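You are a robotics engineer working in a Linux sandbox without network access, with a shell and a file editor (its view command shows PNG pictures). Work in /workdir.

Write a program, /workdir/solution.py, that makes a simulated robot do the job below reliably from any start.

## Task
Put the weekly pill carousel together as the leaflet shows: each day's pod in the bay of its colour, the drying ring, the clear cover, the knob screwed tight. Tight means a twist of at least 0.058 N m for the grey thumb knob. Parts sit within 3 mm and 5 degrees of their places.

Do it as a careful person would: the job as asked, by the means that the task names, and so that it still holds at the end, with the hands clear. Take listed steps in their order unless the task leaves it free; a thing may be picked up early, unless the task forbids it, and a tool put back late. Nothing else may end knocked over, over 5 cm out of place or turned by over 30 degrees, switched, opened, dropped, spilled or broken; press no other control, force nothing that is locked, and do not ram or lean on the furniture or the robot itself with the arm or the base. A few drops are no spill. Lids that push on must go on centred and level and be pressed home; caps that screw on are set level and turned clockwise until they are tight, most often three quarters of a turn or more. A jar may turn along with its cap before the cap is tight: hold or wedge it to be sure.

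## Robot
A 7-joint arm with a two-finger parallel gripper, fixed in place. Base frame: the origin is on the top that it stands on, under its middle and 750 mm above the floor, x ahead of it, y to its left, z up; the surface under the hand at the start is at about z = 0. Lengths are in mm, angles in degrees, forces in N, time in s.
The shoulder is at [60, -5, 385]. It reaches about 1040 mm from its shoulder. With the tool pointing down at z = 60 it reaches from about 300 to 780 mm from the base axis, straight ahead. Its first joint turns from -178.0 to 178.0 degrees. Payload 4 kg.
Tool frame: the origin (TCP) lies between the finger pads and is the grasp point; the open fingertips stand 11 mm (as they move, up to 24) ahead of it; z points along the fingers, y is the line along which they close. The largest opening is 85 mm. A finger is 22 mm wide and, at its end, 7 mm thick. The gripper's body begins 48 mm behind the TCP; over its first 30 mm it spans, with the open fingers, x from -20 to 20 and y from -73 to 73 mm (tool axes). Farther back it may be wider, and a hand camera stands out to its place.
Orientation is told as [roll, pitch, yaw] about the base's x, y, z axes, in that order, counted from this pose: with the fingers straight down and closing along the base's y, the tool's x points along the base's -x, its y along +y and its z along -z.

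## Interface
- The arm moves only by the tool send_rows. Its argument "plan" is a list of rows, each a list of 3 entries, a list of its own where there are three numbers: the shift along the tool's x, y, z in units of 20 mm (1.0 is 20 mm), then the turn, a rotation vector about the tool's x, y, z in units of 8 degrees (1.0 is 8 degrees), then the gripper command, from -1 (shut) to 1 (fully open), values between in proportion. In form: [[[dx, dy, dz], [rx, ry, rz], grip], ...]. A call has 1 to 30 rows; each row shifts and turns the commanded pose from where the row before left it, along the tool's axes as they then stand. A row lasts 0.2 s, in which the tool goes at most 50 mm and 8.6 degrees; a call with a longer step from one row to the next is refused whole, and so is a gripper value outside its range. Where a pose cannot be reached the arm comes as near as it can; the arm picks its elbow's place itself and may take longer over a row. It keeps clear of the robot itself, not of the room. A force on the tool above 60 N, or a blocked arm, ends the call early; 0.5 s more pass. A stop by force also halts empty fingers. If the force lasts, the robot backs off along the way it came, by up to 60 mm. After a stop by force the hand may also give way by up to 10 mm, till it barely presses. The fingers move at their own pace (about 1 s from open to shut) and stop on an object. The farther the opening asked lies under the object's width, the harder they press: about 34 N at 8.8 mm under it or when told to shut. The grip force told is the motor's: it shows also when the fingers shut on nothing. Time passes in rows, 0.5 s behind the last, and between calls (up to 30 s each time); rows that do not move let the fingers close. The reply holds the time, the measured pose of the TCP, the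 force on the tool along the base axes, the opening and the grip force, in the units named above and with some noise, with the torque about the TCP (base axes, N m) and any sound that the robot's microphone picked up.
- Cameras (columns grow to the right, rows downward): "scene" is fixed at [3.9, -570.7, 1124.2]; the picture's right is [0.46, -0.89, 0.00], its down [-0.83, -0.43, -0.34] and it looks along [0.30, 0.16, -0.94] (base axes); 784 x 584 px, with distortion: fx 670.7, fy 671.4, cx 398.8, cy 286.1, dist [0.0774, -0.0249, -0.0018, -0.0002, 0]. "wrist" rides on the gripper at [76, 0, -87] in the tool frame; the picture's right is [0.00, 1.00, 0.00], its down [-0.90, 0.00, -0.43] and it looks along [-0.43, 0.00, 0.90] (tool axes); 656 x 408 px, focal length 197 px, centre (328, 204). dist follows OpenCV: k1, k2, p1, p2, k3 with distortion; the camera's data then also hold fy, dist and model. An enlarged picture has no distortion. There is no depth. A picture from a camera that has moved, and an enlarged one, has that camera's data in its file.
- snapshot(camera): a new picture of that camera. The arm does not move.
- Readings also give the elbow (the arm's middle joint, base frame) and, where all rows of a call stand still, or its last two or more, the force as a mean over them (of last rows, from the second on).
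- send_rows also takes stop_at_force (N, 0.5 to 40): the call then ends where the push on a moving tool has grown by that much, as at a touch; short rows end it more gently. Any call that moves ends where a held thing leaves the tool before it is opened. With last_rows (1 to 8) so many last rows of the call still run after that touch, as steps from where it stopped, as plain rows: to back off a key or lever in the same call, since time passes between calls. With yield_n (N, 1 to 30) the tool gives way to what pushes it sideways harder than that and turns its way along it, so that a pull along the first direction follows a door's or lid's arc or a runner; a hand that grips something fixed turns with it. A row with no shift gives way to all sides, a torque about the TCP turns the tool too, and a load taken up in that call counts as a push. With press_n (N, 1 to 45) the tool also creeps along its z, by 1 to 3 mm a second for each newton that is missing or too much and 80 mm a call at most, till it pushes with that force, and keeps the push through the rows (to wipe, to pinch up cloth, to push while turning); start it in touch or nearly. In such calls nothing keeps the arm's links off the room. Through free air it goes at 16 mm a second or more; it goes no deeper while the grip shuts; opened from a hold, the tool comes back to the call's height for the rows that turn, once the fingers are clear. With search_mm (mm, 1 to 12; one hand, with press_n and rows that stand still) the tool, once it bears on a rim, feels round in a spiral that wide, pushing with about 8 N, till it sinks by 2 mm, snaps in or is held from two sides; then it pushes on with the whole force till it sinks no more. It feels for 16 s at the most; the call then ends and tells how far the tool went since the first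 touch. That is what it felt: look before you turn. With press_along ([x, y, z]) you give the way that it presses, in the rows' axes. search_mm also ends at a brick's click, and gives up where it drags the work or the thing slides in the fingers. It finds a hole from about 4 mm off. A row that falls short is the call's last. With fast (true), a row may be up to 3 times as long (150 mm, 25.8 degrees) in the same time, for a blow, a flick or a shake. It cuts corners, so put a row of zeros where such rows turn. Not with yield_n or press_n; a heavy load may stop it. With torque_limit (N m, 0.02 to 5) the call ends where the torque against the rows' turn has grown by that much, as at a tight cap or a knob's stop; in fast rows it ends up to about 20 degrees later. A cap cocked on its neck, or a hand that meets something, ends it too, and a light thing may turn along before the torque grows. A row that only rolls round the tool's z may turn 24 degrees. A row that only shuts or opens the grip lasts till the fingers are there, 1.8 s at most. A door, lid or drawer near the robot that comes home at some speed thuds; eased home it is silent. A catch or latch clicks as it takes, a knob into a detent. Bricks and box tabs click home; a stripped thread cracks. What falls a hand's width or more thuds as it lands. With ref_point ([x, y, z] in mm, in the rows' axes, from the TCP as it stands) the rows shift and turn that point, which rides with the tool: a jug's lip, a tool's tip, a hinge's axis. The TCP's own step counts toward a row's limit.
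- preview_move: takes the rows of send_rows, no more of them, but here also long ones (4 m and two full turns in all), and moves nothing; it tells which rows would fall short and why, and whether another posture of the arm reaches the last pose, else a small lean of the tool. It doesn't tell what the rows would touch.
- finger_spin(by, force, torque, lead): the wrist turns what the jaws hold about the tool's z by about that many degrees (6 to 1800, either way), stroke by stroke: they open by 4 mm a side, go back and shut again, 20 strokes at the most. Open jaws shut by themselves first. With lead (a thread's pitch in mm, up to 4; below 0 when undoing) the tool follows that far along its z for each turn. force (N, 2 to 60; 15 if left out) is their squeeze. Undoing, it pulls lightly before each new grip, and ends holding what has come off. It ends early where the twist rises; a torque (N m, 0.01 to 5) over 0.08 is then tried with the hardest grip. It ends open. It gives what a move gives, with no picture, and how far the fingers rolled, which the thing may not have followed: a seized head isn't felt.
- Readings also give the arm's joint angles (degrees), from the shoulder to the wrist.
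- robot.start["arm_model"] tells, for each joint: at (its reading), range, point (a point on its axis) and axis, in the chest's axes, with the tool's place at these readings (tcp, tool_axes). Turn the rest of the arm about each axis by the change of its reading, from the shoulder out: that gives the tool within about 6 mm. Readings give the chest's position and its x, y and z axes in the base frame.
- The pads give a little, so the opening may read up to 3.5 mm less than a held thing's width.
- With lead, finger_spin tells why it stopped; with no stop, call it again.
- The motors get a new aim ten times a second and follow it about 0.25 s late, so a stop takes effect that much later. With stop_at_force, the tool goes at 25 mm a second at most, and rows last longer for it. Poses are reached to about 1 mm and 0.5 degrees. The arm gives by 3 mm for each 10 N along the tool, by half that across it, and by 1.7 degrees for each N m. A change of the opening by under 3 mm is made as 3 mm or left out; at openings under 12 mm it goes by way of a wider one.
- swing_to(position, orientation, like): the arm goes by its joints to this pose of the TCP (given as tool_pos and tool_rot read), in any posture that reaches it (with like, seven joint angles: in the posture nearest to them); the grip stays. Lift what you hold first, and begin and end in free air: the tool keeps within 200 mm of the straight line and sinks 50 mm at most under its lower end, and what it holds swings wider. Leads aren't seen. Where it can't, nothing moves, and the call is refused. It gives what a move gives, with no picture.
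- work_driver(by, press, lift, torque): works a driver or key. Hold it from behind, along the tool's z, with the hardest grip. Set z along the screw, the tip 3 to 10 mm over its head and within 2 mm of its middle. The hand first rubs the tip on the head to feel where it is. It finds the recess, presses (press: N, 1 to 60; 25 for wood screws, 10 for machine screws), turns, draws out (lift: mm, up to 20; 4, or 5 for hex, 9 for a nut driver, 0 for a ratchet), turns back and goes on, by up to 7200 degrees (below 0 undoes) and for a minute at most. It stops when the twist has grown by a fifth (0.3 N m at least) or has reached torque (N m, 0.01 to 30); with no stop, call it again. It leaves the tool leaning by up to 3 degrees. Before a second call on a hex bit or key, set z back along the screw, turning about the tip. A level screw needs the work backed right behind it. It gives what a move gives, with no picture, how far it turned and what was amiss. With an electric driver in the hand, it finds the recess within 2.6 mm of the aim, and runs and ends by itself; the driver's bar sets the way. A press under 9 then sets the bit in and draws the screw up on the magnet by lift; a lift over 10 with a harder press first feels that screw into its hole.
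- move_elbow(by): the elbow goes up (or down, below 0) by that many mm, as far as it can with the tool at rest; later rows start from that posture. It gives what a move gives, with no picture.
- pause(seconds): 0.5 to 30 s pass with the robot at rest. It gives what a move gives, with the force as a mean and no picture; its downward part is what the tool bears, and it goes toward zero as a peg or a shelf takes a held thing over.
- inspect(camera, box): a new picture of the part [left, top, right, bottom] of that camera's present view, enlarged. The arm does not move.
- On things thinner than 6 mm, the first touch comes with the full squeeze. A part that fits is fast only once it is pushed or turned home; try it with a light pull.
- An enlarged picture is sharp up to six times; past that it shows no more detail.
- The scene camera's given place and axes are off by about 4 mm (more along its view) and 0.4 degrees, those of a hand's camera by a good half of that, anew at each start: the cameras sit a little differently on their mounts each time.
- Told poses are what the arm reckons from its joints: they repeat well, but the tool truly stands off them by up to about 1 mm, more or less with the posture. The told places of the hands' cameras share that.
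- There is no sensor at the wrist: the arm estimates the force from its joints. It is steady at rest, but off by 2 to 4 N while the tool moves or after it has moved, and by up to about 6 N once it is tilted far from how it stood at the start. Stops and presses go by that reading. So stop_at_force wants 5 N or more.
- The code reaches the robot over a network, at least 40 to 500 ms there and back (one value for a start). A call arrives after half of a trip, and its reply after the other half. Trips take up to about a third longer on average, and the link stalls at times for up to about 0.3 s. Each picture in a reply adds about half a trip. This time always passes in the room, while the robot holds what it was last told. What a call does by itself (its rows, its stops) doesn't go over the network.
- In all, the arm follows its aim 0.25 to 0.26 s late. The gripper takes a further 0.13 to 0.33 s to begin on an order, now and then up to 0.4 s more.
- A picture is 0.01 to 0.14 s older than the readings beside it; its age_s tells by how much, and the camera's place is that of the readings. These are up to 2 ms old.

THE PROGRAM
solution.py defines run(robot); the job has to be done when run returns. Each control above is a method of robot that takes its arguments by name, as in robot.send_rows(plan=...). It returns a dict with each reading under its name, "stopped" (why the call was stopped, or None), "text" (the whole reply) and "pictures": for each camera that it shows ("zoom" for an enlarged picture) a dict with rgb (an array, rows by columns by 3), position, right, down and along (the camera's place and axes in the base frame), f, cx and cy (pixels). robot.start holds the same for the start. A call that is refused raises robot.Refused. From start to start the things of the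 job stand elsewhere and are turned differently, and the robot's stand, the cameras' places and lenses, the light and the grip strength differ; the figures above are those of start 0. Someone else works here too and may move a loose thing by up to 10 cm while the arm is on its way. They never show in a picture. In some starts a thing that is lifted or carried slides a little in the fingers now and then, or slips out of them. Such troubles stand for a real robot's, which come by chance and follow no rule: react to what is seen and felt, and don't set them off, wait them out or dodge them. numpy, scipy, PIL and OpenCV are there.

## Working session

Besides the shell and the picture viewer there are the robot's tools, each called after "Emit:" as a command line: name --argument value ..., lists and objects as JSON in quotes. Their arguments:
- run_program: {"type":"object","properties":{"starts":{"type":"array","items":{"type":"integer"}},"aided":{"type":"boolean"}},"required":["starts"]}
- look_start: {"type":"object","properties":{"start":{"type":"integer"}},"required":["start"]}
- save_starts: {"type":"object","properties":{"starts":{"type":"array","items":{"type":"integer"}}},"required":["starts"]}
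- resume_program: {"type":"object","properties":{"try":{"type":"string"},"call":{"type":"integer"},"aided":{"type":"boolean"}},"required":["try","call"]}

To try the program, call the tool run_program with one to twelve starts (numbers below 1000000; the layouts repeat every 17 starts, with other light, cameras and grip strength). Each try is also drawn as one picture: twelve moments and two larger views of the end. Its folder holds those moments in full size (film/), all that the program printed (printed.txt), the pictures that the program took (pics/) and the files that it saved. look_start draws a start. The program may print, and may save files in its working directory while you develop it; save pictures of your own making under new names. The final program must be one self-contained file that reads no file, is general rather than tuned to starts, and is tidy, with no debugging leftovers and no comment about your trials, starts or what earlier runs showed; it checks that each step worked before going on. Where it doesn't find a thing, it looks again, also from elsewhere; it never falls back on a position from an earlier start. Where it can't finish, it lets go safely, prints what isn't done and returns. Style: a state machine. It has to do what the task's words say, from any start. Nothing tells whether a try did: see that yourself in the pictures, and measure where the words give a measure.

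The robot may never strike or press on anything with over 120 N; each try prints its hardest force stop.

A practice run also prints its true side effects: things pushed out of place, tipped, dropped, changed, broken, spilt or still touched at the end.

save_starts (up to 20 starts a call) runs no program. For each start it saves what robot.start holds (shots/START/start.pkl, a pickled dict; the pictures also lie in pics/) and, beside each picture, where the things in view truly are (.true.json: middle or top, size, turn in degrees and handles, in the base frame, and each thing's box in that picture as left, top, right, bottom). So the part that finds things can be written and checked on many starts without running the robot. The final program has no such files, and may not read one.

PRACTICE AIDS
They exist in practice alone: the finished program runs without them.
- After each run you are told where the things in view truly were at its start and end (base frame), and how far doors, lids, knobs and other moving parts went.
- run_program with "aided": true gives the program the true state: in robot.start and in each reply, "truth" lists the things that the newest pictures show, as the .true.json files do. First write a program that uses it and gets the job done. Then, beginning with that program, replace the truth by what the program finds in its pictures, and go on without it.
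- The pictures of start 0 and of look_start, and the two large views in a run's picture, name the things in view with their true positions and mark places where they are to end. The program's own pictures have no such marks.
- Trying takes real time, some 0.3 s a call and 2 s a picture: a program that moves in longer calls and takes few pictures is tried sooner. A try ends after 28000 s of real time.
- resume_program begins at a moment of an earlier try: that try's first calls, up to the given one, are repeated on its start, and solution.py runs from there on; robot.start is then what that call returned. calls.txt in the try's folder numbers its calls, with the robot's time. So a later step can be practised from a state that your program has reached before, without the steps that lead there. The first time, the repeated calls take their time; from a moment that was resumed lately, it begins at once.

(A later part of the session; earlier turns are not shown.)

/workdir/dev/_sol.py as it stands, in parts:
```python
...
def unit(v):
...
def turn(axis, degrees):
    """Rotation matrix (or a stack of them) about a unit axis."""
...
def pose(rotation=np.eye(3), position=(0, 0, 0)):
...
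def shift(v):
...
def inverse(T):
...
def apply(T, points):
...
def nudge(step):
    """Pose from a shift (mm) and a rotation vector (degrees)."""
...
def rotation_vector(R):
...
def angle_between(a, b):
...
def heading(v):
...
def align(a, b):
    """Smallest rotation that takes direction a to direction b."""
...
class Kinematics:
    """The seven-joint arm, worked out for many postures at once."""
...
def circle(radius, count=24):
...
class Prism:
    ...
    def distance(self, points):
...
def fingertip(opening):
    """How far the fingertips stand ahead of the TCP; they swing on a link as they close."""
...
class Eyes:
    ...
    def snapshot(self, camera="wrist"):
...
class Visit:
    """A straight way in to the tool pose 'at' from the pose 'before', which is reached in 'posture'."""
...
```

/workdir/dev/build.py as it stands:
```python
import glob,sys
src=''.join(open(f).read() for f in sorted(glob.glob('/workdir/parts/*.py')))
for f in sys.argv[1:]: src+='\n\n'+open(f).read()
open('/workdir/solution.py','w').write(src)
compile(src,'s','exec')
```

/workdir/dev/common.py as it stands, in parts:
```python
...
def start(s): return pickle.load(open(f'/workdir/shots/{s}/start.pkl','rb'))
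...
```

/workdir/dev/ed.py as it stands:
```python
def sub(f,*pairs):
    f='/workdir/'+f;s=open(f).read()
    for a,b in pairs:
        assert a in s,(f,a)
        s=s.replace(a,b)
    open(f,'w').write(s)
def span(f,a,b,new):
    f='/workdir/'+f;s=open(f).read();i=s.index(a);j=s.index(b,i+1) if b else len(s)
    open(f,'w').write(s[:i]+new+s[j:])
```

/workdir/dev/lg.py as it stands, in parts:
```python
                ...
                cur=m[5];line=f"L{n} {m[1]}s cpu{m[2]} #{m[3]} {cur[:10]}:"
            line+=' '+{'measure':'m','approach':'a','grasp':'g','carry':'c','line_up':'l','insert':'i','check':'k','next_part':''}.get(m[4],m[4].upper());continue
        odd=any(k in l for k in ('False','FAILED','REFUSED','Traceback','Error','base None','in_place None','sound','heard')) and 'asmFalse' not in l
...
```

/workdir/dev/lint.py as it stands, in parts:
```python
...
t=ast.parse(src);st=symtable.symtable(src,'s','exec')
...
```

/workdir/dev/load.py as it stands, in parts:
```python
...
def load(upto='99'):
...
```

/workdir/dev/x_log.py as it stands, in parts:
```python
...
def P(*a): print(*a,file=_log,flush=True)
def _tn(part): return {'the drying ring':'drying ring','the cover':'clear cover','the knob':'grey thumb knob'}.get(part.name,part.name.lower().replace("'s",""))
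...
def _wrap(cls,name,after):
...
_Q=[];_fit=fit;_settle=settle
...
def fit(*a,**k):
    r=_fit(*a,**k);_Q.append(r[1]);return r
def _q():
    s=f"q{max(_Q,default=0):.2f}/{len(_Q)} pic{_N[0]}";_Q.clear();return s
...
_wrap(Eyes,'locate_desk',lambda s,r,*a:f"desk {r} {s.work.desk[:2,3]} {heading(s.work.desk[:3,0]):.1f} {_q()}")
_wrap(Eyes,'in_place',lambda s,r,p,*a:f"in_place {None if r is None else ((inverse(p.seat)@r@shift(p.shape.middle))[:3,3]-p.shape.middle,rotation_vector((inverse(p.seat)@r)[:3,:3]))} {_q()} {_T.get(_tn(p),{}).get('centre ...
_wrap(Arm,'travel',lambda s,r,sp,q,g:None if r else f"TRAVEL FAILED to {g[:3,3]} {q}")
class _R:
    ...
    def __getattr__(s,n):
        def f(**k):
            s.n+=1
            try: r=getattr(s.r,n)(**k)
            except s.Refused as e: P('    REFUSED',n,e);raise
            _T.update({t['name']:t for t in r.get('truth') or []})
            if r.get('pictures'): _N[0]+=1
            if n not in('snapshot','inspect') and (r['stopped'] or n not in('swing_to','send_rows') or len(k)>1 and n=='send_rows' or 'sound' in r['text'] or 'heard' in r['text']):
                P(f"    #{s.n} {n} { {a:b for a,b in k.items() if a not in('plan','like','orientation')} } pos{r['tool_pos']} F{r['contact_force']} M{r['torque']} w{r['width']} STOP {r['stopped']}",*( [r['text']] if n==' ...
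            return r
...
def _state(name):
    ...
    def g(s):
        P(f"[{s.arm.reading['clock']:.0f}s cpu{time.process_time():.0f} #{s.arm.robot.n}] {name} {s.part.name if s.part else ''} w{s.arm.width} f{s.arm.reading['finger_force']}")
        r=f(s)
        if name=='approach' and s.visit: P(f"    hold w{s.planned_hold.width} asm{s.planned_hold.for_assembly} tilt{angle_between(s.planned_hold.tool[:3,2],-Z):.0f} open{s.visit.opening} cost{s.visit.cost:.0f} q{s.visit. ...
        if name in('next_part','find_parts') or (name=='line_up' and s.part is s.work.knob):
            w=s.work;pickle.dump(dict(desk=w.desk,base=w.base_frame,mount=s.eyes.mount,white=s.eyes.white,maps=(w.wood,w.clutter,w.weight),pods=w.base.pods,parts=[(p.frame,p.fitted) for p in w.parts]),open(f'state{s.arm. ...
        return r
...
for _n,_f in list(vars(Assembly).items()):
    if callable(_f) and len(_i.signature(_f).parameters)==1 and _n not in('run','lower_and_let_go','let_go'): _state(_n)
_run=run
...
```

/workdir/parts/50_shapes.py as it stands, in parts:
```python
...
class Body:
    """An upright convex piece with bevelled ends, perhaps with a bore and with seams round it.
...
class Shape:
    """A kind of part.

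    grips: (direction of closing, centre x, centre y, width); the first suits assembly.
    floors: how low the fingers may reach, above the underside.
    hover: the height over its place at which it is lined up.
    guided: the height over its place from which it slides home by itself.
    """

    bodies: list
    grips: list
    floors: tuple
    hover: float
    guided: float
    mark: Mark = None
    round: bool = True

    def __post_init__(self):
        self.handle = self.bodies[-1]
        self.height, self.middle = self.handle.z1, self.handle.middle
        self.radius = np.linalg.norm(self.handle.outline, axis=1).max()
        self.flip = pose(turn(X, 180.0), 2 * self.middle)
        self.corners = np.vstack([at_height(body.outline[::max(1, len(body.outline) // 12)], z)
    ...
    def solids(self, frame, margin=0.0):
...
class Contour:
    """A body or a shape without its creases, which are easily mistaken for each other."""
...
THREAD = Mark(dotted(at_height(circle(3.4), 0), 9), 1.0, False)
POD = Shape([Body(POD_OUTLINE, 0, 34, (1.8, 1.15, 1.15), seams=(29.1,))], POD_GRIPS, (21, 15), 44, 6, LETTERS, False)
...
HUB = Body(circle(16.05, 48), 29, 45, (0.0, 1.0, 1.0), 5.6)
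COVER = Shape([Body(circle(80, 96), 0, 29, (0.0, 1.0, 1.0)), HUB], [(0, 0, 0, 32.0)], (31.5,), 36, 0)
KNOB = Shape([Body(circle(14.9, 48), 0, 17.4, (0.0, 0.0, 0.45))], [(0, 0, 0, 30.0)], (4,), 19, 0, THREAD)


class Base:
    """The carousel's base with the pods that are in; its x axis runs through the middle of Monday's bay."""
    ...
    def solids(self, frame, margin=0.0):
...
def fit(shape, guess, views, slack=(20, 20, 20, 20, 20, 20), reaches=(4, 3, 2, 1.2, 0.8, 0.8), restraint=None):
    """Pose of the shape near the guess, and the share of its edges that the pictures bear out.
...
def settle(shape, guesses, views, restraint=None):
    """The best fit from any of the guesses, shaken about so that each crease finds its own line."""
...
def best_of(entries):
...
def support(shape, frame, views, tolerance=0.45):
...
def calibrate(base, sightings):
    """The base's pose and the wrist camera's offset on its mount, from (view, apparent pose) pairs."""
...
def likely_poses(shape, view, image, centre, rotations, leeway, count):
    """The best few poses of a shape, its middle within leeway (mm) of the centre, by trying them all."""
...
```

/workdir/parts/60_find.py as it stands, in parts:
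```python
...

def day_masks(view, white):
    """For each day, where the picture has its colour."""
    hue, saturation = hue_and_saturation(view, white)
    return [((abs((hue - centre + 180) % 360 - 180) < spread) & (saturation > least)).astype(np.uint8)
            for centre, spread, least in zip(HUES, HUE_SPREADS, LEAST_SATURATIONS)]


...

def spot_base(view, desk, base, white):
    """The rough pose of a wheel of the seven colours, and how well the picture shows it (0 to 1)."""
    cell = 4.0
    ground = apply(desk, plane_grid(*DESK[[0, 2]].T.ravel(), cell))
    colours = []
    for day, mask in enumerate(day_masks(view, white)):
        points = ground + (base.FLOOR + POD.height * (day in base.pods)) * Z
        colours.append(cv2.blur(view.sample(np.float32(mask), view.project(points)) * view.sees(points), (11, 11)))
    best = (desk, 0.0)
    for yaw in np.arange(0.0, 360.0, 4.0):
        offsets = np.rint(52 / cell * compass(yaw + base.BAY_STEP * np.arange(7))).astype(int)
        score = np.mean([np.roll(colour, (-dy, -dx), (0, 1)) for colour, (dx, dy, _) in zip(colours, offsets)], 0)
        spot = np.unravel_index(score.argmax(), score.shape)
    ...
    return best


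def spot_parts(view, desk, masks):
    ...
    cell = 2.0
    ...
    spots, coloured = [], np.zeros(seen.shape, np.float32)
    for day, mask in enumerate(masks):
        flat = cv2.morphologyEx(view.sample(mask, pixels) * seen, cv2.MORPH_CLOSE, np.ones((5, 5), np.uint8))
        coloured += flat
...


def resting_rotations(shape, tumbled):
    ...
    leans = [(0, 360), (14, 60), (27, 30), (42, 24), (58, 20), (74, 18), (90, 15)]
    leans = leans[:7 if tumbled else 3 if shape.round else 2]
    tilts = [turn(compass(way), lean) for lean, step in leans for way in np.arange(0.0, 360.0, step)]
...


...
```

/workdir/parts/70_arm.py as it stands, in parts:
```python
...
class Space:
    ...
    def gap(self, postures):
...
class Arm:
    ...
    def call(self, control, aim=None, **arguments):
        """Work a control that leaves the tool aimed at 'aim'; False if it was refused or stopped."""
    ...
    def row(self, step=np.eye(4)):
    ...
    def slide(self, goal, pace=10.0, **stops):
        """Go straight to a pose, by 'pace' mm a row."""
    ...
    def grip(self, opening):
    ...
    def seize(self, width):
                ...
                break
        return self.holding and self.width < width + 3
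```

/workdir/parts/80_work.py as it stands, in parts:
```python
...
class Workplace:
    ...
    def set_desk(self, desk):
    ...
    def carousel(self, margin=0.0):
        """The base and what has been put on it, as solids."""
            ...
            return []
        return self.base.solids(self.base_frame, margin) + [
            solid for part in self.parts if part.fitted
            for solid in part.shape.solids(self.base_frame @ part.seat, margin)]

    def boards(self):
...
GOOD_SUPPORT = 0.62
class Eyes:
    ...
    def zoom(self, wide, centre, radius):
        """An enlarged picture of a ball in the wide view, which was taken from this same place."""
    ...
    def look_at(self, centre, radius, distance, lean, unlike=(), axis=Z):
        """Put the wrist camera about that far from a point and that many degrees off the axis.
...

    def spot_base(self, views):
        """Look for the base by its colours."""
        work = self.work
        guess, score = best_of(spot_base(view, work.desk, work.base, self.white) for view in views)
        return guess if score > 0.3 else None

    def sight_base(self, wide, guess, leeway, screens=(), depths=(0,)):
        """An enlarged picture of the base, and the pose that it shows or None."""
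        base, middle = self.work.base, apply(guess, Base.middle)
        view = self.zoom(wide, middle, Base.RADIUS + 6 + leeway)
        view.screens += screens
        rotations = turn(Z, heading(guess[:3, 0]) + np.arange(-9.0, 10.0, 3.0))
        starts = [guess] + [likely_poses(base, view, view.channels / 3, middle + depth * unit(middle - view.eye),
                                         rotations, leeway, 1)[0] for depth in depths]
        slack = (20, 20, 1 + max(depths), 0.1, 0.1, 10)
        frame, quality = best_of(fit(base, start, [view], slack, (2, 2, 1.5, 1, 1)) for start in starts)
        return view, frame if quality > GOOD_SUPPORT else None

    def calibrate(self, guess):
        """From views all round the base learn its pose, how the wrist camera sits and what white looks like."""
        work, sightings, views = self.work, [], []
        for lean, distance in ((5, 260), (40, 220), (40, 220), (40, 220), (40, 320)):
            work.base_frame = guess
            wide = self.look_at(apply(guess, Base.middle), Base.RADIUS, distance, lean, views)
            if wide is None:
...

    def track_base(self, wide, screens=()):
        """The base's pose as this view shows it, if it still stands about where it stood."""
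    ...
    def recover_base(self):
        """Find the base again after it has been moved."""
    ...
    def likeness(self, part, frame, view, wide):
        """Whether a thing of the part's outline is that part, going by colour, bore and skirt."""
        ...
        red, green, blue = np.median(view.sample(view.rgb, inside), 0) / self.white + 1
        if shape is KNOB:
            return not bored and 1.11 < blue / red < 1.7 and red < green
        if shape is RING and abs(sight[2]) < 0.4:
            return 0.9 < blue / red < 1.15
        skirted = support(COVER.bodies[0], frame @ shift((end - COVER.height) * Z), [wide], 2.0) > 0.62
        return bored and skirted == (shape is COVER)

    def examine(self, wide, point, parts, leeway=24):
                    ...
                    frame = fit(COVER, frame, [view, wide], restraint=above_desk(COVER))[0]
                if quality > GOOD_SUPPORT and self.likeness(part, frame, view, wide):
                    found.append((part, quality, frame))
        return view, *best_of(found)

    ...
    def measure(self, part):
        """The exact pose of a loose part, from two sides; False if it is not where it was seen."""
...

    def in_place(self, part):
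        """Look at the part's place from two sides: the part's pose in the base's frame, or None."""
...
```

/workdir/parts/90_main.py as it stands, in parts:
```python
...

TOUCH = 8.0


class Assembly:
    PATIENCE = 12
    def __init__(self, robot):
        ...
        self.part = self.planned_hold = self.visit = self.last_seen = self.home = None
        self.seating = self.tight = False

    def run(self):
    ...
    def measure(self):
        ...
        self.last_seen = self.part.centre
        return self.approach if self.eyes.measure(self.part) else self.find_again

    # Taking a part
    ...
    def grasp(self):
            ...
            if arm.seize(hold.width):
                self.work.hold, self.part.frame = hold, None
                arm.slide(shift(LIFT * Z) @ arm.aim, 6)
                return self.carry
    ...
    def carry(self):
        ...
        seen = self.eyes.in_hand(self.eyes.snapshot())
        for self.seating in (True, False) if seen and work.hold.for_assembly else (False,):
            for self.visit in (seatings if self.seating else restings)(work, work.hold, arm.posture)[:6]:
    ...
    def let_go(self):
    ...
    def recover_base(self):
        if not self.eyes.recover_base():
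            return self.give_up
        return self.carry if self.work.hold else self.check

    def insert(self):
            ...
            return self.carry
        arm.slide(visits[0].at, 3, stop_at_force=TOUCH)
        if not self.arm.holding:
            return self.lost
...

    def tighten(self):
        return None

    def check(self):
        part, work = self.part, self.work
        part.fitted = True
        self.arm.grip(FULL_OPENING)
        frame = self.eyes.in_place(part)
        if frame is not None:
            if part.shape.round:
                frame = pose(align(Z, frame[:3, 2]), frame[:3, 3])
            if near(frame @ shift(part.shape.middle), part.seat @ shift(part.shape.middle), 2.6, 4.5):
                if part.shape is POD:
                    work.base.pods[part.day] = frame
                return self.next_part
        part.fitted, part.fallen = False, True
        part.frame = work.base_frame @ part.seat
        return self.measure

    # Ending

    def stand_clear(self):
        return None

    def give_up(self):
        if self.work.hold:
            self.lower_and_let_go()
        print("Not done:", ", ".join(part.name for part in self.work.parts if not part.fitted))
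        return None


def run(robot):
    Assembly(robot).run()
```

Emit:
resume_program --try "016_start46" --call 627 --aided true

```text
start 46: the program ran to its end; ended at 1000 s after 12 calls; force stops 0; side effects: none; picture: runs/017_start46/film.png
truly, at the start (base frame, mm): pill carousel base middle [474.0, 394.0, 40.0], turned 19.0 degrees; monday pod middle [242.0, 515.0, 17.0], turned -49.0 degrees; tuesday pod middle [527.0, 244.0, 17.0], turned -167.0 degrees; wednesday pod middle [646.0, 154.0, 17.0], turned -25.0 degrees; thursday pod middle [99.0, 432.0, 23.0], turned -119.0 degrees; friday pod middle [370.0, 94.0, 17.0], turned 87.0 degrees; saturday pod middle [319.0, 218.0, 26.0], turned -73.0 degrees; sunday pod middle [175.0, 325.0, 26.0], turned -57.0 degrees; drying ring middle [649.0, 360.0, 17.0], turned -100.0 degrees; clear cover middle [901.0, 209.0, 29.0], turned 111.0 degrees; grey thumb knob middle [746.0, 159.0, 18.0], turned -120.0 degrees; clear tape middle [64.0, 296.0, 9.0]; upper organiser drawer middle [248.0, 660.0, 67.0], slid to 0.0 (shut 0.0, open 130.0); pod board middle [224.0, 326.0, 5.0], turned 3.0 degrees; white plastic pouch middle [-2.0, 296.0, 6.0]; lower organiser drawer middle [248.0, 659.0, 17.0], slid to 1.5 (shut 0.0, open 130.0)
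truly, at the end (base frame, mm): pill carousel base middle [433.0, 344.0, 40.0], turned -104.0 degrees; monday pod middle [384.0, 355.0, 31.0], turned 167.0 degrees; tuesday pod middle [412.0, 389.0, 31.0], turned 116.0 degrees; wednesday pod middle [456.0, 388.0, 31.0], turned 64.0 degrees; thursday pod middle [482.0, 354.0, 31.0], turned 11.0 degrees; friday pod middle [472.0, 312.0, 31.0], turned -40.0 degrees; saturday pod middle [433.0, 294.0, 31.0], turned -91.0 degrees; sunday pod middle [393.0, 313.0, 31.0], turned -142.0 degrees; drying ring middle [433.0, 345.0, 37.0], turned 146.0 degrees; clear cover middle [433.0, 343.0, 48.0], turned 13.0 degrees; grey thumb knob middle [433.0, 344.0, 80.0], turned -151.0 degrees; pod board middle [224.0, 326.0, 5.0], turned 3.0 degrees; desk organiser middle [330.0, 663.0, 55.0], turned 0.0 degrees; cover board middle [777.0, 291.0, 5.0], turned 5.0 degrees; carousel leaflet middle [687.0, 620.0, 134.0], turned -1.0 degrees; upper organiser drawer middle [248.0, 660.0, 67.0], slid to 0.0 (shut 0.0, open 130.0)
truly, parts that move: upper organiser drawer slides from 0 (shut) to 130 (open) mm: 0 at the start, 0 to 0 on the way, 0 at the end; lower organiser drawer slides from 0 (shut) to 130 (open) mm: 1.5 at the start, 1.5 to 1.5 on the way, 1.5 at the end
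956.2 [436.1, 342.9, 106.3] [1.6, 2.2, 79.5] the twist at the wrist rose to the torque asked for ['fingers rolled: 11.0', 'strokes: 2', 'stopped: the twist at the wrist rose to the torque asked for']
[(' base', [435.0, 341.0, 40.0], 3.0, 0), ('cover', [436.0, 341.0, 48.0], 120.0, 0), (' knob', [435.0, 341.0, 80.0], -44.0, 0)]
962.3 [436.3, 343.0, 106.1] [0.1, 2.9, 49.4] None ['fingers rolled: 30.0', 'strokes: 1']
[(' base', [435.0, 342.0, 40.0], -25.0, 0), ('cover', [435.0, 341.0, 48.0], 92.0, 0), (' knob', [435.0, 342.0, 80.0], -72.0, 0)]
974.5 [436.3, 342.9, 106.1] [0.0, 2.9, 47.9] the twist at the wrist rose to the torque asked for ['fingers rolled: 1.0', 'strokes: 2', 'stopped: the twist at the wrist rose to the torque asked for']
[(' base', [435.0, 341.0, 40.0], -32.0, 0), ('cover', [435.0, 341.0, 48.0], 84.0, 0), (' knob', [435.0, 341.0, 80.0], -76.0, 0)]
980.4 [435.8, 342.9, 106.4] [-1.5, 2.4, 17.8] None ['fingers rolled: 30.0', 'strokes: 1']
[(' base', [434.0, 342.0, 40.0], -58.0, 0), ('cover', [434.0, 342.0, 48.0], 59.0, 0), (' knob', [434.0, 342.0, 80.0], -104.0, 0)]
993.6 [435.0, 343.3, 107.0] [0.5, 2.9, 48.7] None ['fingers rolled: 30.0', 'strokes: 1']
[(' base', [433.0, 343.0, 40.0], -81.0, 0), ('cover', [433.0, 342.0, 48.0], 36.0, 0), (' knob', [433.0, 343.0, 80.0], -128.0, 0)]
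999.7 [434.4, 344.4, 107.2] [-1.2, 2.5, 18.7] None ['fingers rolled: 30.0', 'strokes: 1']
[(' base', [433.0, 344.0, 40.0], -104.0, 0), ('cover', [433.0, 343.0, 48.0], 13.0, 0), (' knob', [433.0, 344.0, 80.0], -151.0, 0)]
```

```bash
cd /workdir; for r in 42 46 52; do tail -9 runs/013_start$r/log.txt | grep -E "in_hand|send_rows" | cut -c1-150; done; cat > solution.py <<'E'
import numpy as np
def run(robot):
    g=2*26.5/85-1
    def tr():
        r=robot.snapshot(camera='wrist')
        return [(t['centre'],t['tilt']) for t in r['truth'] if t['name'] in('grey thumb knob','pill carousel base')]
    def mv(d,n=4,r=(0,0,0),**k): return robot.send_rows(plan=[[list(np.array(d)/20/n),list(np.array(r)/8/n),g]]*n,**k)
    p0=np.array(robot.start['tool_pos']);r=robot.start
    for off in ((1.2,0),(2,0),(0,2),(-3,0),(0,-4)):
        r=mv((0,0,-10));print('up',tr())
        d=p0[:2]+off-r['tool_pos'][:2];r=mv((-d[0],d[1],0));a=np.array(r['tool_pos'])-p0
        r=mv((0,0,14),5,stop_at_force=8);print(off,a.round(1),(r['tool_pos']-p0).round(1),r['contact_force'],tr())
        if r['tool_pos'][2]-p0[2]>1.5 or off==(1.2,0):
            r=mv((0,0,0),5,press_n=5,search_mm=4);print('  search',(r['tool_pos']-p0).round(1),r['stopped'],r['text'].split('chest axes')[1].split('\n')[1:],tr())
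E
```

```text
    in_hand True c[584.9 230.5  59.5] yaw-3 tilt1.6 ERR[-0.1 -0.5  0.5] tyaw-40.0 ttilt0 hold[-0.3 -0.1 27. ] 2.8 q0.91/1 pic303
    in_hand True c[489.6 400.7 129.7] yaw20 tilt0.4 ERR[-0.4 -0.3 -0.3] tyaw-17.0 ttilt1 hold[-0.5  0.1 26.7] 2.7 q0.91/1 pic305
    in_hand True c[490.5 400.2  99.2] yaw20 tilt0.5 ERR[ 0.5 -0.8  0.2] tyaw-17.0 ttilt1 hold[-0.1 -0.2 26.7] 2.8 q0.91/1 pic308
    #525 send_rows {'stop_at_force': 8.0} pos[490.8, 400.4, 104.0] F[-0.9, -0.3, 3.0] M[-0.03, -0.06, 0.01] w29.6 STOP stopped in row 7: the force on 
    in_hand True c[404.3 327.3 239.6] yaw122 tilt1.9 ERR[ 0.3  0.3 -0.4] tyaw2.0 ttilt1 hold[ 0.1  0.1 30.9] 2.0 q0.96/1 pic368
    in_hand True c[436.  342.3 129.5] yaw109 tilt0.1 ERR[-0.   0.3 -0.5] tyaw-11.0 ttilt1 hold[-0.1 -0.2 30.9] 2.1 q0.96/1 pic370
    in_hand True c[435.9 342.4  98.9] yaw109 tilt0.2 ERR[-0.1  0.4 -0.1] tyaw-11.0 ttilt1 hold[ 0.4 -0.  30.6] 2.3 q0.98/1 pic373
    #615 send_rows {'stop_at_force': 8.0} pos[435.9, 342.2, 107.6] F[0.8, -1.3, 2.7] M[0.12, 0.01, 0.12] w29.7 STOP stopped in row 7: the force on the
    in_hand True c[766.5 161.2  66.6] yaw8 tilt1.8 ERR[-0.5  0.2 -0.4] tyaw169.0 ttilt0 hold[ 0.7  0.2 28.7] 1.4 q0.96/1 pic341
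    in_hand True c[394.2 365.1 133.1] yaw107 tilt0.6 ERR[ 0.2  0.1 -0.9] tyaw-91.0 ttilt1 hold[ 0.5  0.4 25.5] 0.7 q0.92/1 pic343
    in_hand True c[394.6 365.   99. ] yaw107 tilt0.4 ERR[ 0.6 -0.  -1. ] tyaw-91.0 ttilt2 hold[ 0.6  0.4 25.5] 0.5 q0.93/1 pic346
    #581 send_rows {'stop_at_force': 8.0} pos[394.9, 366.1, 101.7] F[-1.2, -1.2, 2.3] M[0.14, -0.27, -0.04] w29.6 STOP stopped in row 7: the force on 
```

Emit:
resume_program --try "013_start46" --call 615 --aided true

```text
start 46: the program ran to its end; ended at 771 s after 31 calls; force stops 0; side effects: week knob is still touched; picture: runs/018_start46/film.png
truly, at the start (base frame, mm): pill carousel base middle [474.0, 394.0, 40.0], turned 19.0 degrees; monday pod middle [242.0, 515.0, 17.0], turned -49.0 degrees; tuesday pod middle [527.0, 244.0, 17.0], turned -167.0 degrees; wednesday pod middle [646.0, 154.0, 17.0], turned -25.0 degrees; thursday pod middle [99.0, 432.0, 23.0], turned -119.0 degrees; friday pod middle [370.0, 94.0, 17.0], turned 87.0 degrees; saturday pod middle [319.0, 218.0, 26.0], turned -73.0 degrees; sunday pod middle [175.0, 325.0, 26.0], turned -57.0 degrees; drying ring middle [649.0, 360.0, 17.0], turned -100.0 degrees; clear cover middle [901.0, 209.0, 29.0], turned 111.0 degrees; grey thumb knob middle [746.0, 159.0, 18.0], turned -120.0 degrees; clear tape middle [64.0, 296.0, 9.0]; upper organiser drawer middle [248.0, 660.0, 67.0], slid to 0.0 (shut 0.0, open 130.0); pod board middle [224.0, 326.0, 5.0], turned 3.0 degrees; white plastic pouch middle [-2.0, 296.0, 6.0]; lower organiser drawer middle [248.0, 659.0, 17.0], slid to 1.5 (shut 0.0, open 130.0)
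truly, at the end (base frame, mm): pill carousel base middle [430.0, 338.0, 40.0], turned 20.0 degrees; monday pod middle [446.0, 291.0, 31.0], turned -71.0 degrees; tuesday pod middle [403.0, 296.0, 31.0], turned -122.0 degrees; wednesday pod middle [380.0, 333.0, 31.0], turned -173.0 degrees; thursday pod middle [395.0, 373.0, 31.0], turned 135.0 degrees; friday pod middle [434.0, 388.0, 31.0], turned 84.0 degrees; saturday pod middle [471.0, 365.0, 31.0], turned 32.0 degrees; sunday pod middle [476.0, 322.0, 31.0], turned -19.0 degrees; drying ring middle [429.0, 337.0, 37.0], turned -90.0 degrees; clear cover middle [429.0, 338.0, 48.0], turned 136.0 degrees; grey thumb knob middle [436.0, 332.0, 89.0], turned -11.0 degrees; pod board middle [224.0, 326.0, 5.0], turned 3.0 degrees; cover board middle [777.0, 291.0, 5.0], turned 5.0 degrees; desk organiser middle [330.0, 663.0, 55.0], turned 0.0 degrees; carousel leaflet middle [687.0, 620.0, 134.0], turned -1.0 degrees; clear tape middle [64.0, 296.0, 9.0]
truly, parts that move: upper organiser drawer slides from 0 (shut) to 130 (open) mm: 0 at the start, 0 to 0 on the way, 0 at the end; lower organiser drawer slides from 0 (shut) to 130 (open) mm: 1.5 at the start, 1.5 to 1.5 on the way, 1.5 at the end
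up [([434.0, 341.0, 40.0], 0), ([436.0, 343.0, 95.0], 0)]
(1.2, 0) [-0.8  0.2 10.4] [-1.6 -0.8  2. ] [-0.2, -0.7, 1.1] [([434.0, 341.0, 40.0], 0), ([434.0, 341.0, 88.0], 2)]
  search [-2.8 -1.5 -0.2] stopped in row 5: it sank and bears again, or is held from two sides; the commanded pose is now the measured one ['stopped in row 5: it sank and bears again, or is held from two sides; the commanded pose is now the measured one'] [([433.0, 341.0, 40.0], 0), ([433.0, 341.0, 86.0], 0)]
up [([433.0, 340.0, 40.0], 0), ([434.0, 341.0, 96.0], 0)]
(2, 0) [-3.4 -4.3  9.8] [-4.3 -4.4  2.9] [0.5, -0.2, 1.9] [([433.0, 341.0, 40.0], 0), ([431.0, 338.0, 89.0], 0)]
  search [-3.  -2.8 -0.3] stopped in row 5: it sank and bears again, or is held from two sides; the commanded pose is now the measured one ['stopped in row 5: it sank and bears again, or is held from two sides; the commanded pose is now the measured one'] [([433.0, 340.0, 40.0], 0), ([433.0, 340.0, 86.0], 0)]
up [([432.0, 339.0, 40.0], 0), ([433.0, 341.0, 96.0], 0)]
(0, 2) [-1.5 -7.5 10. ] [-1.2 -7.1  2.3] [-1.0, -0.1, 1.5] [([432.0, 339.0, 40.0], 0), ([435.0, 336.0, 89.0], 3)]
  search [-4.1 -5.1 -1.3] stopped in row 5: it sank and bears again, or is held from two sides; the commanded pose is now the measured one ['stopped in row 5: it sank and bears again, or is held from two sides; the commanded pose is now the measured one'] [([432.0, 338.0, 40.0], 0), ([432.0, 338.0, 86.0], 0)]
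up [([430.0, 338.0, 40.0], 0), ([432.0, 339.0, 96.0], 0)]
(-3, 0) [-1.2 -7.   8.3] [-1.9 -7.5  1.3] [0.0, -0.7, 1.0] [([430.0, 338.0, 40.0], 0), ([434.0, 335.0, 89.0], 6)]
up [([430.0, 338.0, 40.0], 0), ([434.0, 335.0, 100.0], 6)]
(0, -4) [  0.3 -11.   11.3] [  0.5 -10.6   1. ] [-1.4, -1.2, 8.3] [([430.0, 338.0, 40.0], 0), ([436.0, 332.0, 89.0], 6)]
```

```bash
cd /workdir/dev; python3 - <<'E'
from ed import *
sub('parts/50_shapes.py',
('''    grips: list
    floors: tuple
    hover: float
    guided: float
''','''    grips: list = ()
    floors: tuple = ()
    hover: float = 0.0
    guided: float = 0.0
'''),
('''19, 0, THREAD)
''','''19, 0, THREAD)
COVERED_BASE = Shape([Body(circle(80, 96), 0, 55, (0.0, 1.0, 1.0)), Body(HUB.outline, 55, 71, (0.0, 1.0, 1.0), HUB.bore)])
'''))
sub('parts/60_find.py',
('''def day_masks(view, white):
    """For each day, where the picture has its colour."""''','''def day_masks(view, white, vividness=1.0):
    """For each day, where the picture has its colour."""'''),
('(saturation > least))','(saturation > vividness * least))'),
('def spot_base(view, desk, base, white):','def spot_base(view, desk, base, masks):'),
('enumerate(day_masks(view, white))','enumerate(masks)'),
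('leans = leans[:7 if tumbled else 3 if shape.round else 2]','leans = leans[:7 if tumbled and shape is not COVER else 3 if shape.round else 2]'))
span('parts/80_work.py','    def spot_base(self','    def calibrate(self','''    def spot_base(self, views):
        """Look for the base by its colours, which are paler under the cover."""
        work, vividness = self.work, 0.4 if self.work.cover.fitted else 1.0
        guess, score = best_of(spot_base(view, work.desk, work.base, day_masks(view, self.white, vividness))
                               for view in views)
        return guess if score > 0.3 else None

    def sight_base(self, wide, guess, leeway, screens=(), depths=(0,)):
        """An enlarged picture of the base, and the pose that it shows or None."""
        work, found = self.work, []
        view = self.zoom(wide, apply(guess, Base.middle), Base.RADIUS + 6 + leeway)
        view.screens += screens
        for model, spread in [(work.base, 9.0)] + [(Contour(COVERED_BASE), 0.0)] * work.cover.fitted:
            rotations = turn(Z, heading(guess[:3, 0]) + np.arange(-spread, spread + 1, 3))
            middle = apply(guess, model.middle)
            starts = [likely_poses(model, view, view.channels / 3, middle + depth * unit(middle - view.eye),
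                                   rotations, leeway, 1)[0] for depth in depths]
            for start in [guess] + starts:
                frame = fit(model, start, [view], (20, 20, 1 + max(depths), 0.1, 0.1, 10), (2, 2, 1.5, 1, 1))[0]
                found.append((frame, support(model, frame, [view], 0.8)))
        frame, quality = best_of(found)
        return view, frame if quality > GOOD_SUPPORT else None

''')
sub('parts/80_work.py',
('''                if quality > GOOD_SUPPORT and self.likeness(part, frame, view, wide):
''','''                apart = all(solid.distance(apply(frame, part.shape.middle)) > 0 for solid in self.work.carousel()[3:])
                if quality > GOOD_SUPPORT and apart and self.likeness(part, frame, view, wide):
'''),
('''        return self.base.solids(self.base_frame, margin) + [
            solid for part in self.parts if part.fitted
            for solid in part.shape.solids(self.base_frame @ part.seat, margin)]
''','''        return self.base.solids(self.base_frame, margin) + self.contents(margin)

    def contents(self, margin=0.0):
        return [solid for part in self.parts if part.fitted
                for solid in part.shape.solids(self.base_frame @ part.seat, margin)]

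    def seated(self, part, frame, rise=0.0):
        """Whether a part of that pose sits in its place, or at most 'rise' mm straight over it."""
        off = inverse(self.base_frame @ part.seat) @ frame
        x, y, z = apply(off, part.shape.middle) - part.shape.middle
        angle = angle_between(off[:3, 2], Z) if part.shape.round else gap(off, pose())[1]
        return np.linalg.norm([x, y, z - np.clip(z, 0, rise)]) < 2.6 and angle < 4.5

    def accept(self, part, frame):
        part.fitted, part.frame = True, None
        if part.shape is POD:
            self.base.pods[part.day] = inverse(self.base_frame) @ frame
'''),
('self.work.carousel()[3:]','self.work.contents()'))
span('parts/80_work.py','    def in_place(self',None,'''    def views_of_place(self, part):
        """Enlarged pictures of the part's place from two sides; None if the base is no longer there."""
        work, base, views = self.work, self.work.base, []
        for _ in range(2):
            place = work.base_frame @ part.seat
            wide = self.look_at(apply(place, part.shape.middle), 15, 200, 25, views)
            apparent = None if wide is None else self.track_base(wide, [part.shape.handle.solid(place, 1)])
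            if apparent is None:
                return None
            view = self.zoom(wide, apply(apparent @ part.seat, part.shape.middle), part.shape.radius + 22)
            view.screens += [base.wall.solid(apparent, 0.5), base.post.solid(apparent), base.stud.solid(apparent)]
            view.screens += [POD.handle.solid(apparent @ frame) for frame in base.pods.values()]
            views.append(view)
            view.told = inverse(apparent) @ view.frame
        for view in views:
            view.frame = work.base_frame @ view.told
        return views


''')
sub('parts/80_work.py',('''        work, base, views = self.work, self.work.base, []
''','''        work, base, views, cameras = self.work, self.work.base, [], []
'''),('''            view.told = inverse(apparent) @ view.frame
        for view in views:
            view.frame = work.base_frame @ view.told
''','''            cameras.append(inverse(apparent) @ view.frame)
        for view, camera in zip(views, cameras):
            view.frame = work.base_frame @ camera
'''))
sub('parts/70_arm.py',('''        return self.holding and self.width < width + 3
''','''        return self.holding and self.width < width + 3

    def spin(self, degrees, torque, lead):
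        """Turn what is between the fingers: how far they rolled and whether the twist reached that torque."""
        earlier = self.reading
        self.call("finger_spin", by=degrees, force=20, torque=torque, lead=lead)
        if self.reading is earlier:
            return 0.0, False
        self.opening = self.width - 5 * (self.reading["finger_force"] > 8)
        return self.reading.get("fingers rolled", 0.0), "torque" in (self.reading["stopped"] or "")
'''))
sub('parts/90_main.py',
('TOUCH = 8.0\n','TOUCH = 8.0\nTHREAD_LENGTH, THREAD_PITCH = 6.0, 1.0\nSNUG, TIGHT = 0.06, 0.11\n'),
('''        self.seating = self.tight = False
''','''        self.turned, self.tight = 0.0, False
'''),
('for self.seating in','for seating in'),('self.seating','seating'),
('''        return self.approach if self.eyes.measure(self.part) else self.find_again
''','''        if not self.eyes.measure(self.part):
            return self.find_again
        return self.next_part if self.done_at(self.part.frame) else self.approach

    def done_at(self, frame):
        """Tick the part off if that pose is the one that it is to end in."""
        done = self.work.seated(self.part, frame) and (self.tight or self.part is not self.work.knob)
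        if done:
            self.work.accept(self.part, frame)
        return done
'''),
('''                self.work.hold, self.part.frame = hold, None
''','''                on_stud = self.part is self.work.knob and self.work.seated(self.part, self.part.frame, THREAD_LENGTH)
                self.work.hold, self.part.frame = hold, None
                if on_stud:
                    return self.start_thread
'''),
('''        if not self.eyes.recover_base():
            return self.give_up
''','''        if not self.eyes.recover_base():
            return self.recover_base
'''),
('''        if shape is KNOB:
            return self.tighten
        if short > 2.5:
''','''        if shape is KNOB:
            if short > THREAD_LENGTH + 0.8:
                arm.call("send_rows", plan=[arm.row()] * 5, press_n=5, search_mm=3)
            if arm.tool[2, 3] - visits[0].at[2, 3] < THREAD_LENGTH + 1.8:
                return self.start_thread
        if short > 2.5:
'''),
('''        arm.slide(visits[0].at, 3, stop_at_force=TOUCH)
''','''        arm.slide(visits[0].at, 1.5 if shape is KNOB else 3, stop_at_force=TOUCH)
'''))
span('parts/90_main.py','    def tighten(self)','    def give_up','''    def check(self):
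        part, work = self.part, self.work
        part.fitted = True
        self.arm.grip(FULL_OPENING)
        views = self.eyes.views_of_place(part)
        if views is None:
            return self.recover_base
        frame, quality = settle(part.shape.handle, [work.base_frame @ part.seat], views)
        if quality > GOOD_SUPPORT and self.done_at(frame):
            return self.next_part
        part.fitted, part.fallen, part.frame = False, True, work.base_frame @ part.seat
        return self.measure

    # Screwing the knob on

    def start_thread(self):
        tool = self.arm.tool
        axis = (tool @ inverse(self.work.hold.tool))[:2, 3]
        height = self.part.seat[2, 3] + THREAD_LENGTH + fingertip(self.work.hold.width)
        self.home = pose(align(tool[:3, 2], -Z) @ tool[:3, :3], [*axis, height])
        return self.screw

    def centre_on_knob(self):
        tool = self.arm.tool
        self.arm.slide(pose(align(tool[:3, 2], -Z) @ tool[:3, :3], self.home[:3, 3]), 3)

    def screw(self):
        rolled, snug = self.arm.spin(720, SNUG, THREAD_PITCH)
        self.turned += rolled
        self.arm.grip(self.work.hold.width + 2 * RELEASE)
        self.centre_on_knob()
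        if snug:
            return self.tighten
        return self.screw if self.turned < 360 * (THREAD_LENGTH + 2) / THREAD_PITCH else self.leave_knob

    def tighten(self):
        rolled, reached = self.arm.spin(20, TIGHT, THREAD_PITCH)
        self.turned += rolled
        if not reached:
            return self.screw
        if rolled > 5:
            return self.tighten
        self.tight = True
        return self.leave_knob

    def leave_knob(self):
        self.turned = 0.0
        self.visit = Visit(shift(LIFT * Z) @ self.home, self.arm.posture, self.home, 0)
        self.let_go()
        return self.check

    # Ending

    def stand_clear(self):
        return None

''')
sub('dev/x_log.py',("'lower_and_let_go',","'lower_and_let_go','centre_on_knob',"),("*( [r['text']] if n=='finger_spin' or 'search_mm' in k else","*( [r.get('fingers rolled')] if n=='finger_spin' else"),
("    r=_fit(*a,**k);_Q.append(r[1]);return r\n","    r=_fit(*a,**k);_Q.append(r[1] if len(a)<4 or a[3][-1]!=10 else support(a[0],r[0],a[2],.8));return r\n"),
("or (name=='line_up' and s.part is s.work.knob):",":"),
("pickle.dump(dict(desk","pickle.dump(dict(fallen=[p.fallen for p in w.parts],desk"))
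span('dev/x_log.py',"_wrap(Eyes,'in_place'","_wrap(Arm,",'''_wrap(Workplace,'seated',lambda s,r,p,f,*a:None if np.linalg.norm((f-s.base_frame@p.seat)[:3,3])>25 else f"seated {r} {apply(inverse(s.base_frame@p.seat)@f,p.shape.middle)-p.shape.middle} {rotation_vector((inverse(s.base_frame@p.seat)@f)[:3,:3])} {_q()} {_T.get(_tn(p),{}).get('centre')} {_T.get(_tn(p),{}).get('tilt')}")
''')
E
cat > res.py <<'E'
# build a solution that resumes from the state saved at a call: res.py RUN CALL [extra dev files]
import sys,base64,pickle,zlib,os
from common import start
run,n=sys.argv[1:3]
st=pickle.load(open(f'/workdir/runs/{run}/state{n}.pkl','rb'));s=start(int(run.split('start')[1])%17)
st['start']={k:s[k] for k in('arm_model','chest axes','chest position')}
open('/workdir/dev/x_res.py','w').write(f'''
import base64,zlib
_st=pickle.loads(zlib.decompress(base64.b64decode({base64.b64encode(zlib.compress(pickle.dumps(st)))!r})))
_K=Kinematics.__init__
Kinematics.__init__=lambda s,start:_K(s,start if 'arm_model' in start else _st['start'])
def _fd(s):
    w=s.work;w.set_desk(_st['desk']);w.base_frame=_st['base'];w.wood,w.clutter,w.weight=_st['maps'];w.base.pods=_st['pods'];s.eyes.mount=_st['mount'];s.eyes.white=_st['white']
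    for p,(f,ft) in zip(w.parts,_st['parts']): p.frame,p.fitted,p.certainty=f,ft,.9
    return s.next_part
Assembly.find_desk=_fd
''')
os.system('cd /workdir; python3 dev/build.py dev/x_log.py dev/x_res.py '+' '.join(sys.argv[3:]))
E
cat > x_cock.py <<'E'
_ins=Assembly.insert
def _insert(s):
    if not hasattr(s,'cocked'):
        s.cocked=1;P('COCK');c=s.home@inverse(s.work.hold.tool);s.work.hold.tool=nudge([0,0,0,0,9,0])@s.work.hold.tool;s.home=c@s.work.hold.tool
        s.arm.slide(shift(19*Z)@s.home)
    return _ins(s)
Assembly.insert=_insert
_pd=put_downs
def put_downs(w,h,t,q,g=0,costs=0.): return _pd(w,h,t,q,g,costs) or [Visit(None,None,t[0]@h.tool,0)]*(len(t)==1)
E
cd ..; python3 dev/lint.py; ls runs/013_start46/state*; cd dev; python3 res.py 013_start46 513 dev/x_cock.py
```

```text
unused globals set()
unused attrs {'SWIVELS'}
long [535, 1259, 1399, 1716] lines 1934
runs/013_start46/state133.pkl
runs/013_start46/state186.pkl
runs/013_start46/state249.pkl
runs/013_start46/state288.pkl
runs/013_start46/state327.pkl
runs/013_start46/state365.pkl
runs/013_start46/state404.pkl
runs/013_start46/state513.pkl
runs/013_start46/state535.pkl
runs/013_start46/state550.pkl
runs/013_start46/state56.pkl
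runs/013_start46/state562.pkl
runs/013_start46/state574.pkl
runs/013_start46/state586.pkl
runs/013_start46/state598.pkl
runs/013_start46/state614.pkl
runs/013_start46/state95.pkl
```

Emit:
resume_program --try "013_start46" --call 513 --aided true

```text
start 46: the program ran to its end; ended at 935 s after 53 calls; force stops 0; side effects: none; picture: runs/019_start46/film.png
truly, at the start (base frame, mm): pill carousel base middle [474.0, 394.0, 40.0], turned 19.0 degrees; monday pod middle [242.0, 515.0, 17.0], turned -49.0 degrees; tuesday pod middle [527.0, 244.0, 17.0], turned -167.0 degrees; wednesday pod middle [646.0, 154.0, 17.0], turned -25.0 degrees; thursday pod middle [99.0, 432.0, 23.0], turned -119.0 degrees; friday pod middle [370.0, 94.0, 17.0], turned 87.0 degrees; saturday pod middle [319.0, 218.0, 26.0], turned -73.0 degrees; sunday pod middle [175.0, 325.0, 26.0], turned -57.0 degrees; drying ring middle [649.0, 360.0, 17.0], turned -100.0 degrees; clear cover middle [901.0, 209.0, 29.0], turned 111.0 degrees; grey thumb knob middle [746.0, 159.0, 18.0], turned -120.0 degrees; clear tape middle [64.0, 296.0, 9.0]; upper organiser drawer middle [248.0, 660.0, 67.0], slid to 0.0 (shut 0.0, open 130.0); pod board middle [224.0, 326.0, 5.0], turned 3.0 degrees; white plastic pouch middle [-2.0, 296.0, 6.0]; lower organiser drawer middle [248.0, 659.0, 17.0], slid to 1.5 (shut 0.0, open 130.0)
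truly, at the end (base frame, mm): pill carousel base middle [435.0, 333.0, 40.0], turned 19.0 degrees; monday pod middle [452.0, 287.0, 31.0], turned -71.0 degrees; tuesday pod middle [408.0, 292.0, 31.0], turned -122.0 degrees; wednesday pod middle [385.0, 328.0, 31.0], turned -174.0 degrees; thursday pod middle [400.0, 370.0, 31.0], turned 134.0 degrees; friday pod middle [441.0, 384.0, 31.0], turned 83.0 degrees; saturday pod middle [477.0, 361.0, 31.0], turned 32.0 degrees; sunday pod middle [483.0, 317.0, 31.0], turned -19.0 degrees; drying ring middle [434.0, 334.0, 37.0], turned -91.0 degrees; clear cover middle [435.0, 334.0, 48.0], turned 135.0 degrees; grey thumb knob middle [435.0, 333.0, 80.0], turned 139.0 degrees; pod board middle [224.0, 326.0, 5.0], turned 3.0 degrees; desk organiser middle [330.0, 663.0, 55.0], turned 0.0 degrees; upper organiser drawer middle [248.0, 660.0, 67.0], slid to 0.0 (shut 0.0, open 130.0); lower organiser drawer middle [248.0, 659.0, 17.0], slid to 1.5 (shut 0.0, open 130.0); carousel leaflet middle [687.0, 620.0, 134.0], turned -1.0 degrees
truly, parts that move: upper organiser drawer slides from 0 (shut) to 130 (open) mm: 0 at the start, 0 to 0 on the way, 0 at the end; lower organiser drawer slides from 0 (shut) to 130 (open) mm: 1.5 at the start, 1.5 to 1.5 on the way, 1.5 at the end; binder clip jaw turns from 0 (shut) to 40 (open) degrees: -0 at the start, -0 to -0 on the way, -0 at the end
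```

```bash
cd /workdir; cat > dev/sh.sh <<'E'
#!/bin/bash
# sh.sh RUN RANGE : short view of a log
sed -n "$2p" /workdir/runs/$1/log.txt | sed -E "s/ +/ /g; s/; the commanded.*measured one//; s/the force on the tool changed.*/force/; s/\{'position[^}]*\}//; s/\[ /[/g; s/\.0([],) ])/\1/g" | cut -c1-${3:-175}
E
chmod +x dev/sh.sh; dev/sh.sh 019_start46 '12,$'
```

```text
[658s cpu3 #16] carry the knob w29.7 f15.2
 in_hand True c[746.6 158.4 68.4] yaw4 tilt1.3 ERR[0.6 -0.6 0.4] tyaw-120 ttilt0 hold[-0. 0.2 27.1] 1.1 q0.92/1 pic10
[662s cpu3 #19] line_up the knob w29.7 f14.9
 in_hand True c[435.6 342. 130. ] yaw79 tilt0.6 ERR[0.6 0. 0. ] tyaw-44 ttilt2 hold[-0.2 0.3 27. ] 0.7 q0.97/1 pic12
 base (array([436.4, 341.3, -0.8]), 19.5) q0.92/4 pic13 true[436, 342]19.0
 in_hand True c[435.8 341.4 98.1] yaw79 tilt0.2 ERR[0.8 0.4 0.1] tyaw-44 ttilt1 hold[0.1 -0.1 27. ] 1 q0.96/1 pic15
 base (array([436.4, 341.4, -1.1]), 19.6) q0.91/4 pic16 true[436, 342]19.0
COCK
[666s cpu4 #27] insert the knob w29.7 f15.5
 #28 send_rows {'stop_at_force': 8.0} pos[437.4, 345.5, 104.1] F[1.2, -1.9, 1.3] M[0.15, 0.06, 0.05] w29.7 STOP stopped in row 12: force
 #29 send_rows {'press_n': 5, 'search_mm': 3} pos[436.5, 336.7, 104.2] F[2.7, 0.3, 5.1] M[0.24, -0.13, 0.15] w29.7 STOP None
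[683s cpu4 #29] start_thread the knob w29.7 f15.7
[683s cpu4 #29] screw the knob w29.7 f15.7
 #30 finger_spin {'by': 720, 'force': 20, 'torque': 0.06, 'lead': 1.0} pos[435.8, 335.5, 107.4] F[0, -1, 1.3] M[0.16, -0.03, 0.03] w43.9 STOP None 499.0
[745s cpu4 #32] screw the knob w43.9 f0.0
 #33 finger_spin {'by': 720, 'force': 20, 'torque': 0.06, 'lead': 1.0} pos[435.2, 333.4, 98.8] F[0.1, 0.8, 2] M[-0.16, -0.02, 0] w44.6 STOP None 720.0
[807s cpu4 #35] screw the knob w41.6 f0.0
 #36 finger_spin {'by': 720, 'force': 20, 'torque': 0.06, 'lead': 1.0} pos[434.7, 333.2, 100] F[0.5, -0.9, 1.9] M[0.22, 0.03, 0.16] w44.6 STOP None 720.0
[869s cpu4 #38] screw the knob w41.6 f0.2
 #39 finger_spin {'by': 720, 'force': 20, 'torque': 0.06, 'lead': 1.0} pos[434.6, 333.4, 99.6] F[0.9, -0.3, 1.4] M[0.1, 0.06, 0] w43.9 STOP the twist at the wrist rose to the 
[911s cpu4 #41] tighten the knob w41.2 f0.0
 #42 finger_spin {'by': 20, 'force': 20, 'torque': 0.11, 'lead': 1.0} pos[436.1, 332.6, 100.5] F[-0.8, -0.4, 1.5] M[-0.02, -0.09, -0.02] w44.9 STOP the twist at the wrist rose
[924s cpu4 #42] leave_knob the knob w44.9 f0.0
[927s cpu4 #44] check the knob w36 f0.0
 base (array([435.4, 333.9, -1.2]), 19.8) q0.93/4 pic18 true[435, 333]19.0
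 base (array([435.6, 333.9, -0.9]), 18.2) q0.92/4 pic21 true[435, 333]19.0
 seated True [0.4 -0.2 0.4] [1.6 1.3 2.1] q0.93/1 pic22 [435, 333, 80] 0
[935s cpu6 #53] next_part the knob w84.8 f0.0
[935s cpu6 #53] stand_clear w84.8 f0.0
```

```bash
cd /workdir/dev; python3 - <<'E'
from ed import *
span('parts/90_main.py','    def tighten(self)','    def leave_knob','''    def tighten(self):
        """A firmer twist. Should the carousel turn along with that, the knob must at least stay snug."""
        self.tight = any(self.arm.spin(15, torque, THREAD_PITCH)[1] for torque in (TIGHT, SNUG))
        return self.leave_knob if self.tight else self.screw

''')
sub('parts/90_main.py',('0.06, 0.11','0.07, 0.11'),
('''        self.turned = 0.0
        self.visit''','''        self.visit'''),
('''[*axis, height])
''','''[*axis, height])
        self.turned, self.tight = 0.0, False
'''),
('''    def stand_clear(self):
        return None
''','''    def stand_clear(self):
        self.eyes.look_at(apply(self.work.base_frame, Base.middle), Base.RADIUS, 350, 25)
        return None
'''))
sub('dev/lg.py',("'next_part':''","'next_part':'','screw':'s','start_thread':'','leave_knob':'','tighten':'T'"))
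sub('dev/x_log.py',("STOP {r['stopped']}\"","STOP {'None' if 'twist' in (r['stopped'] or '') else r['stopped']}\""))
E
cd ..; python3 dev/lint.py; python3 dev/build.py dev/x_log.py
```

```text
unused globals set()
unused attrs {'SWIVELS'}
long [535, 1259, 1399, 1716] lines 1930
```

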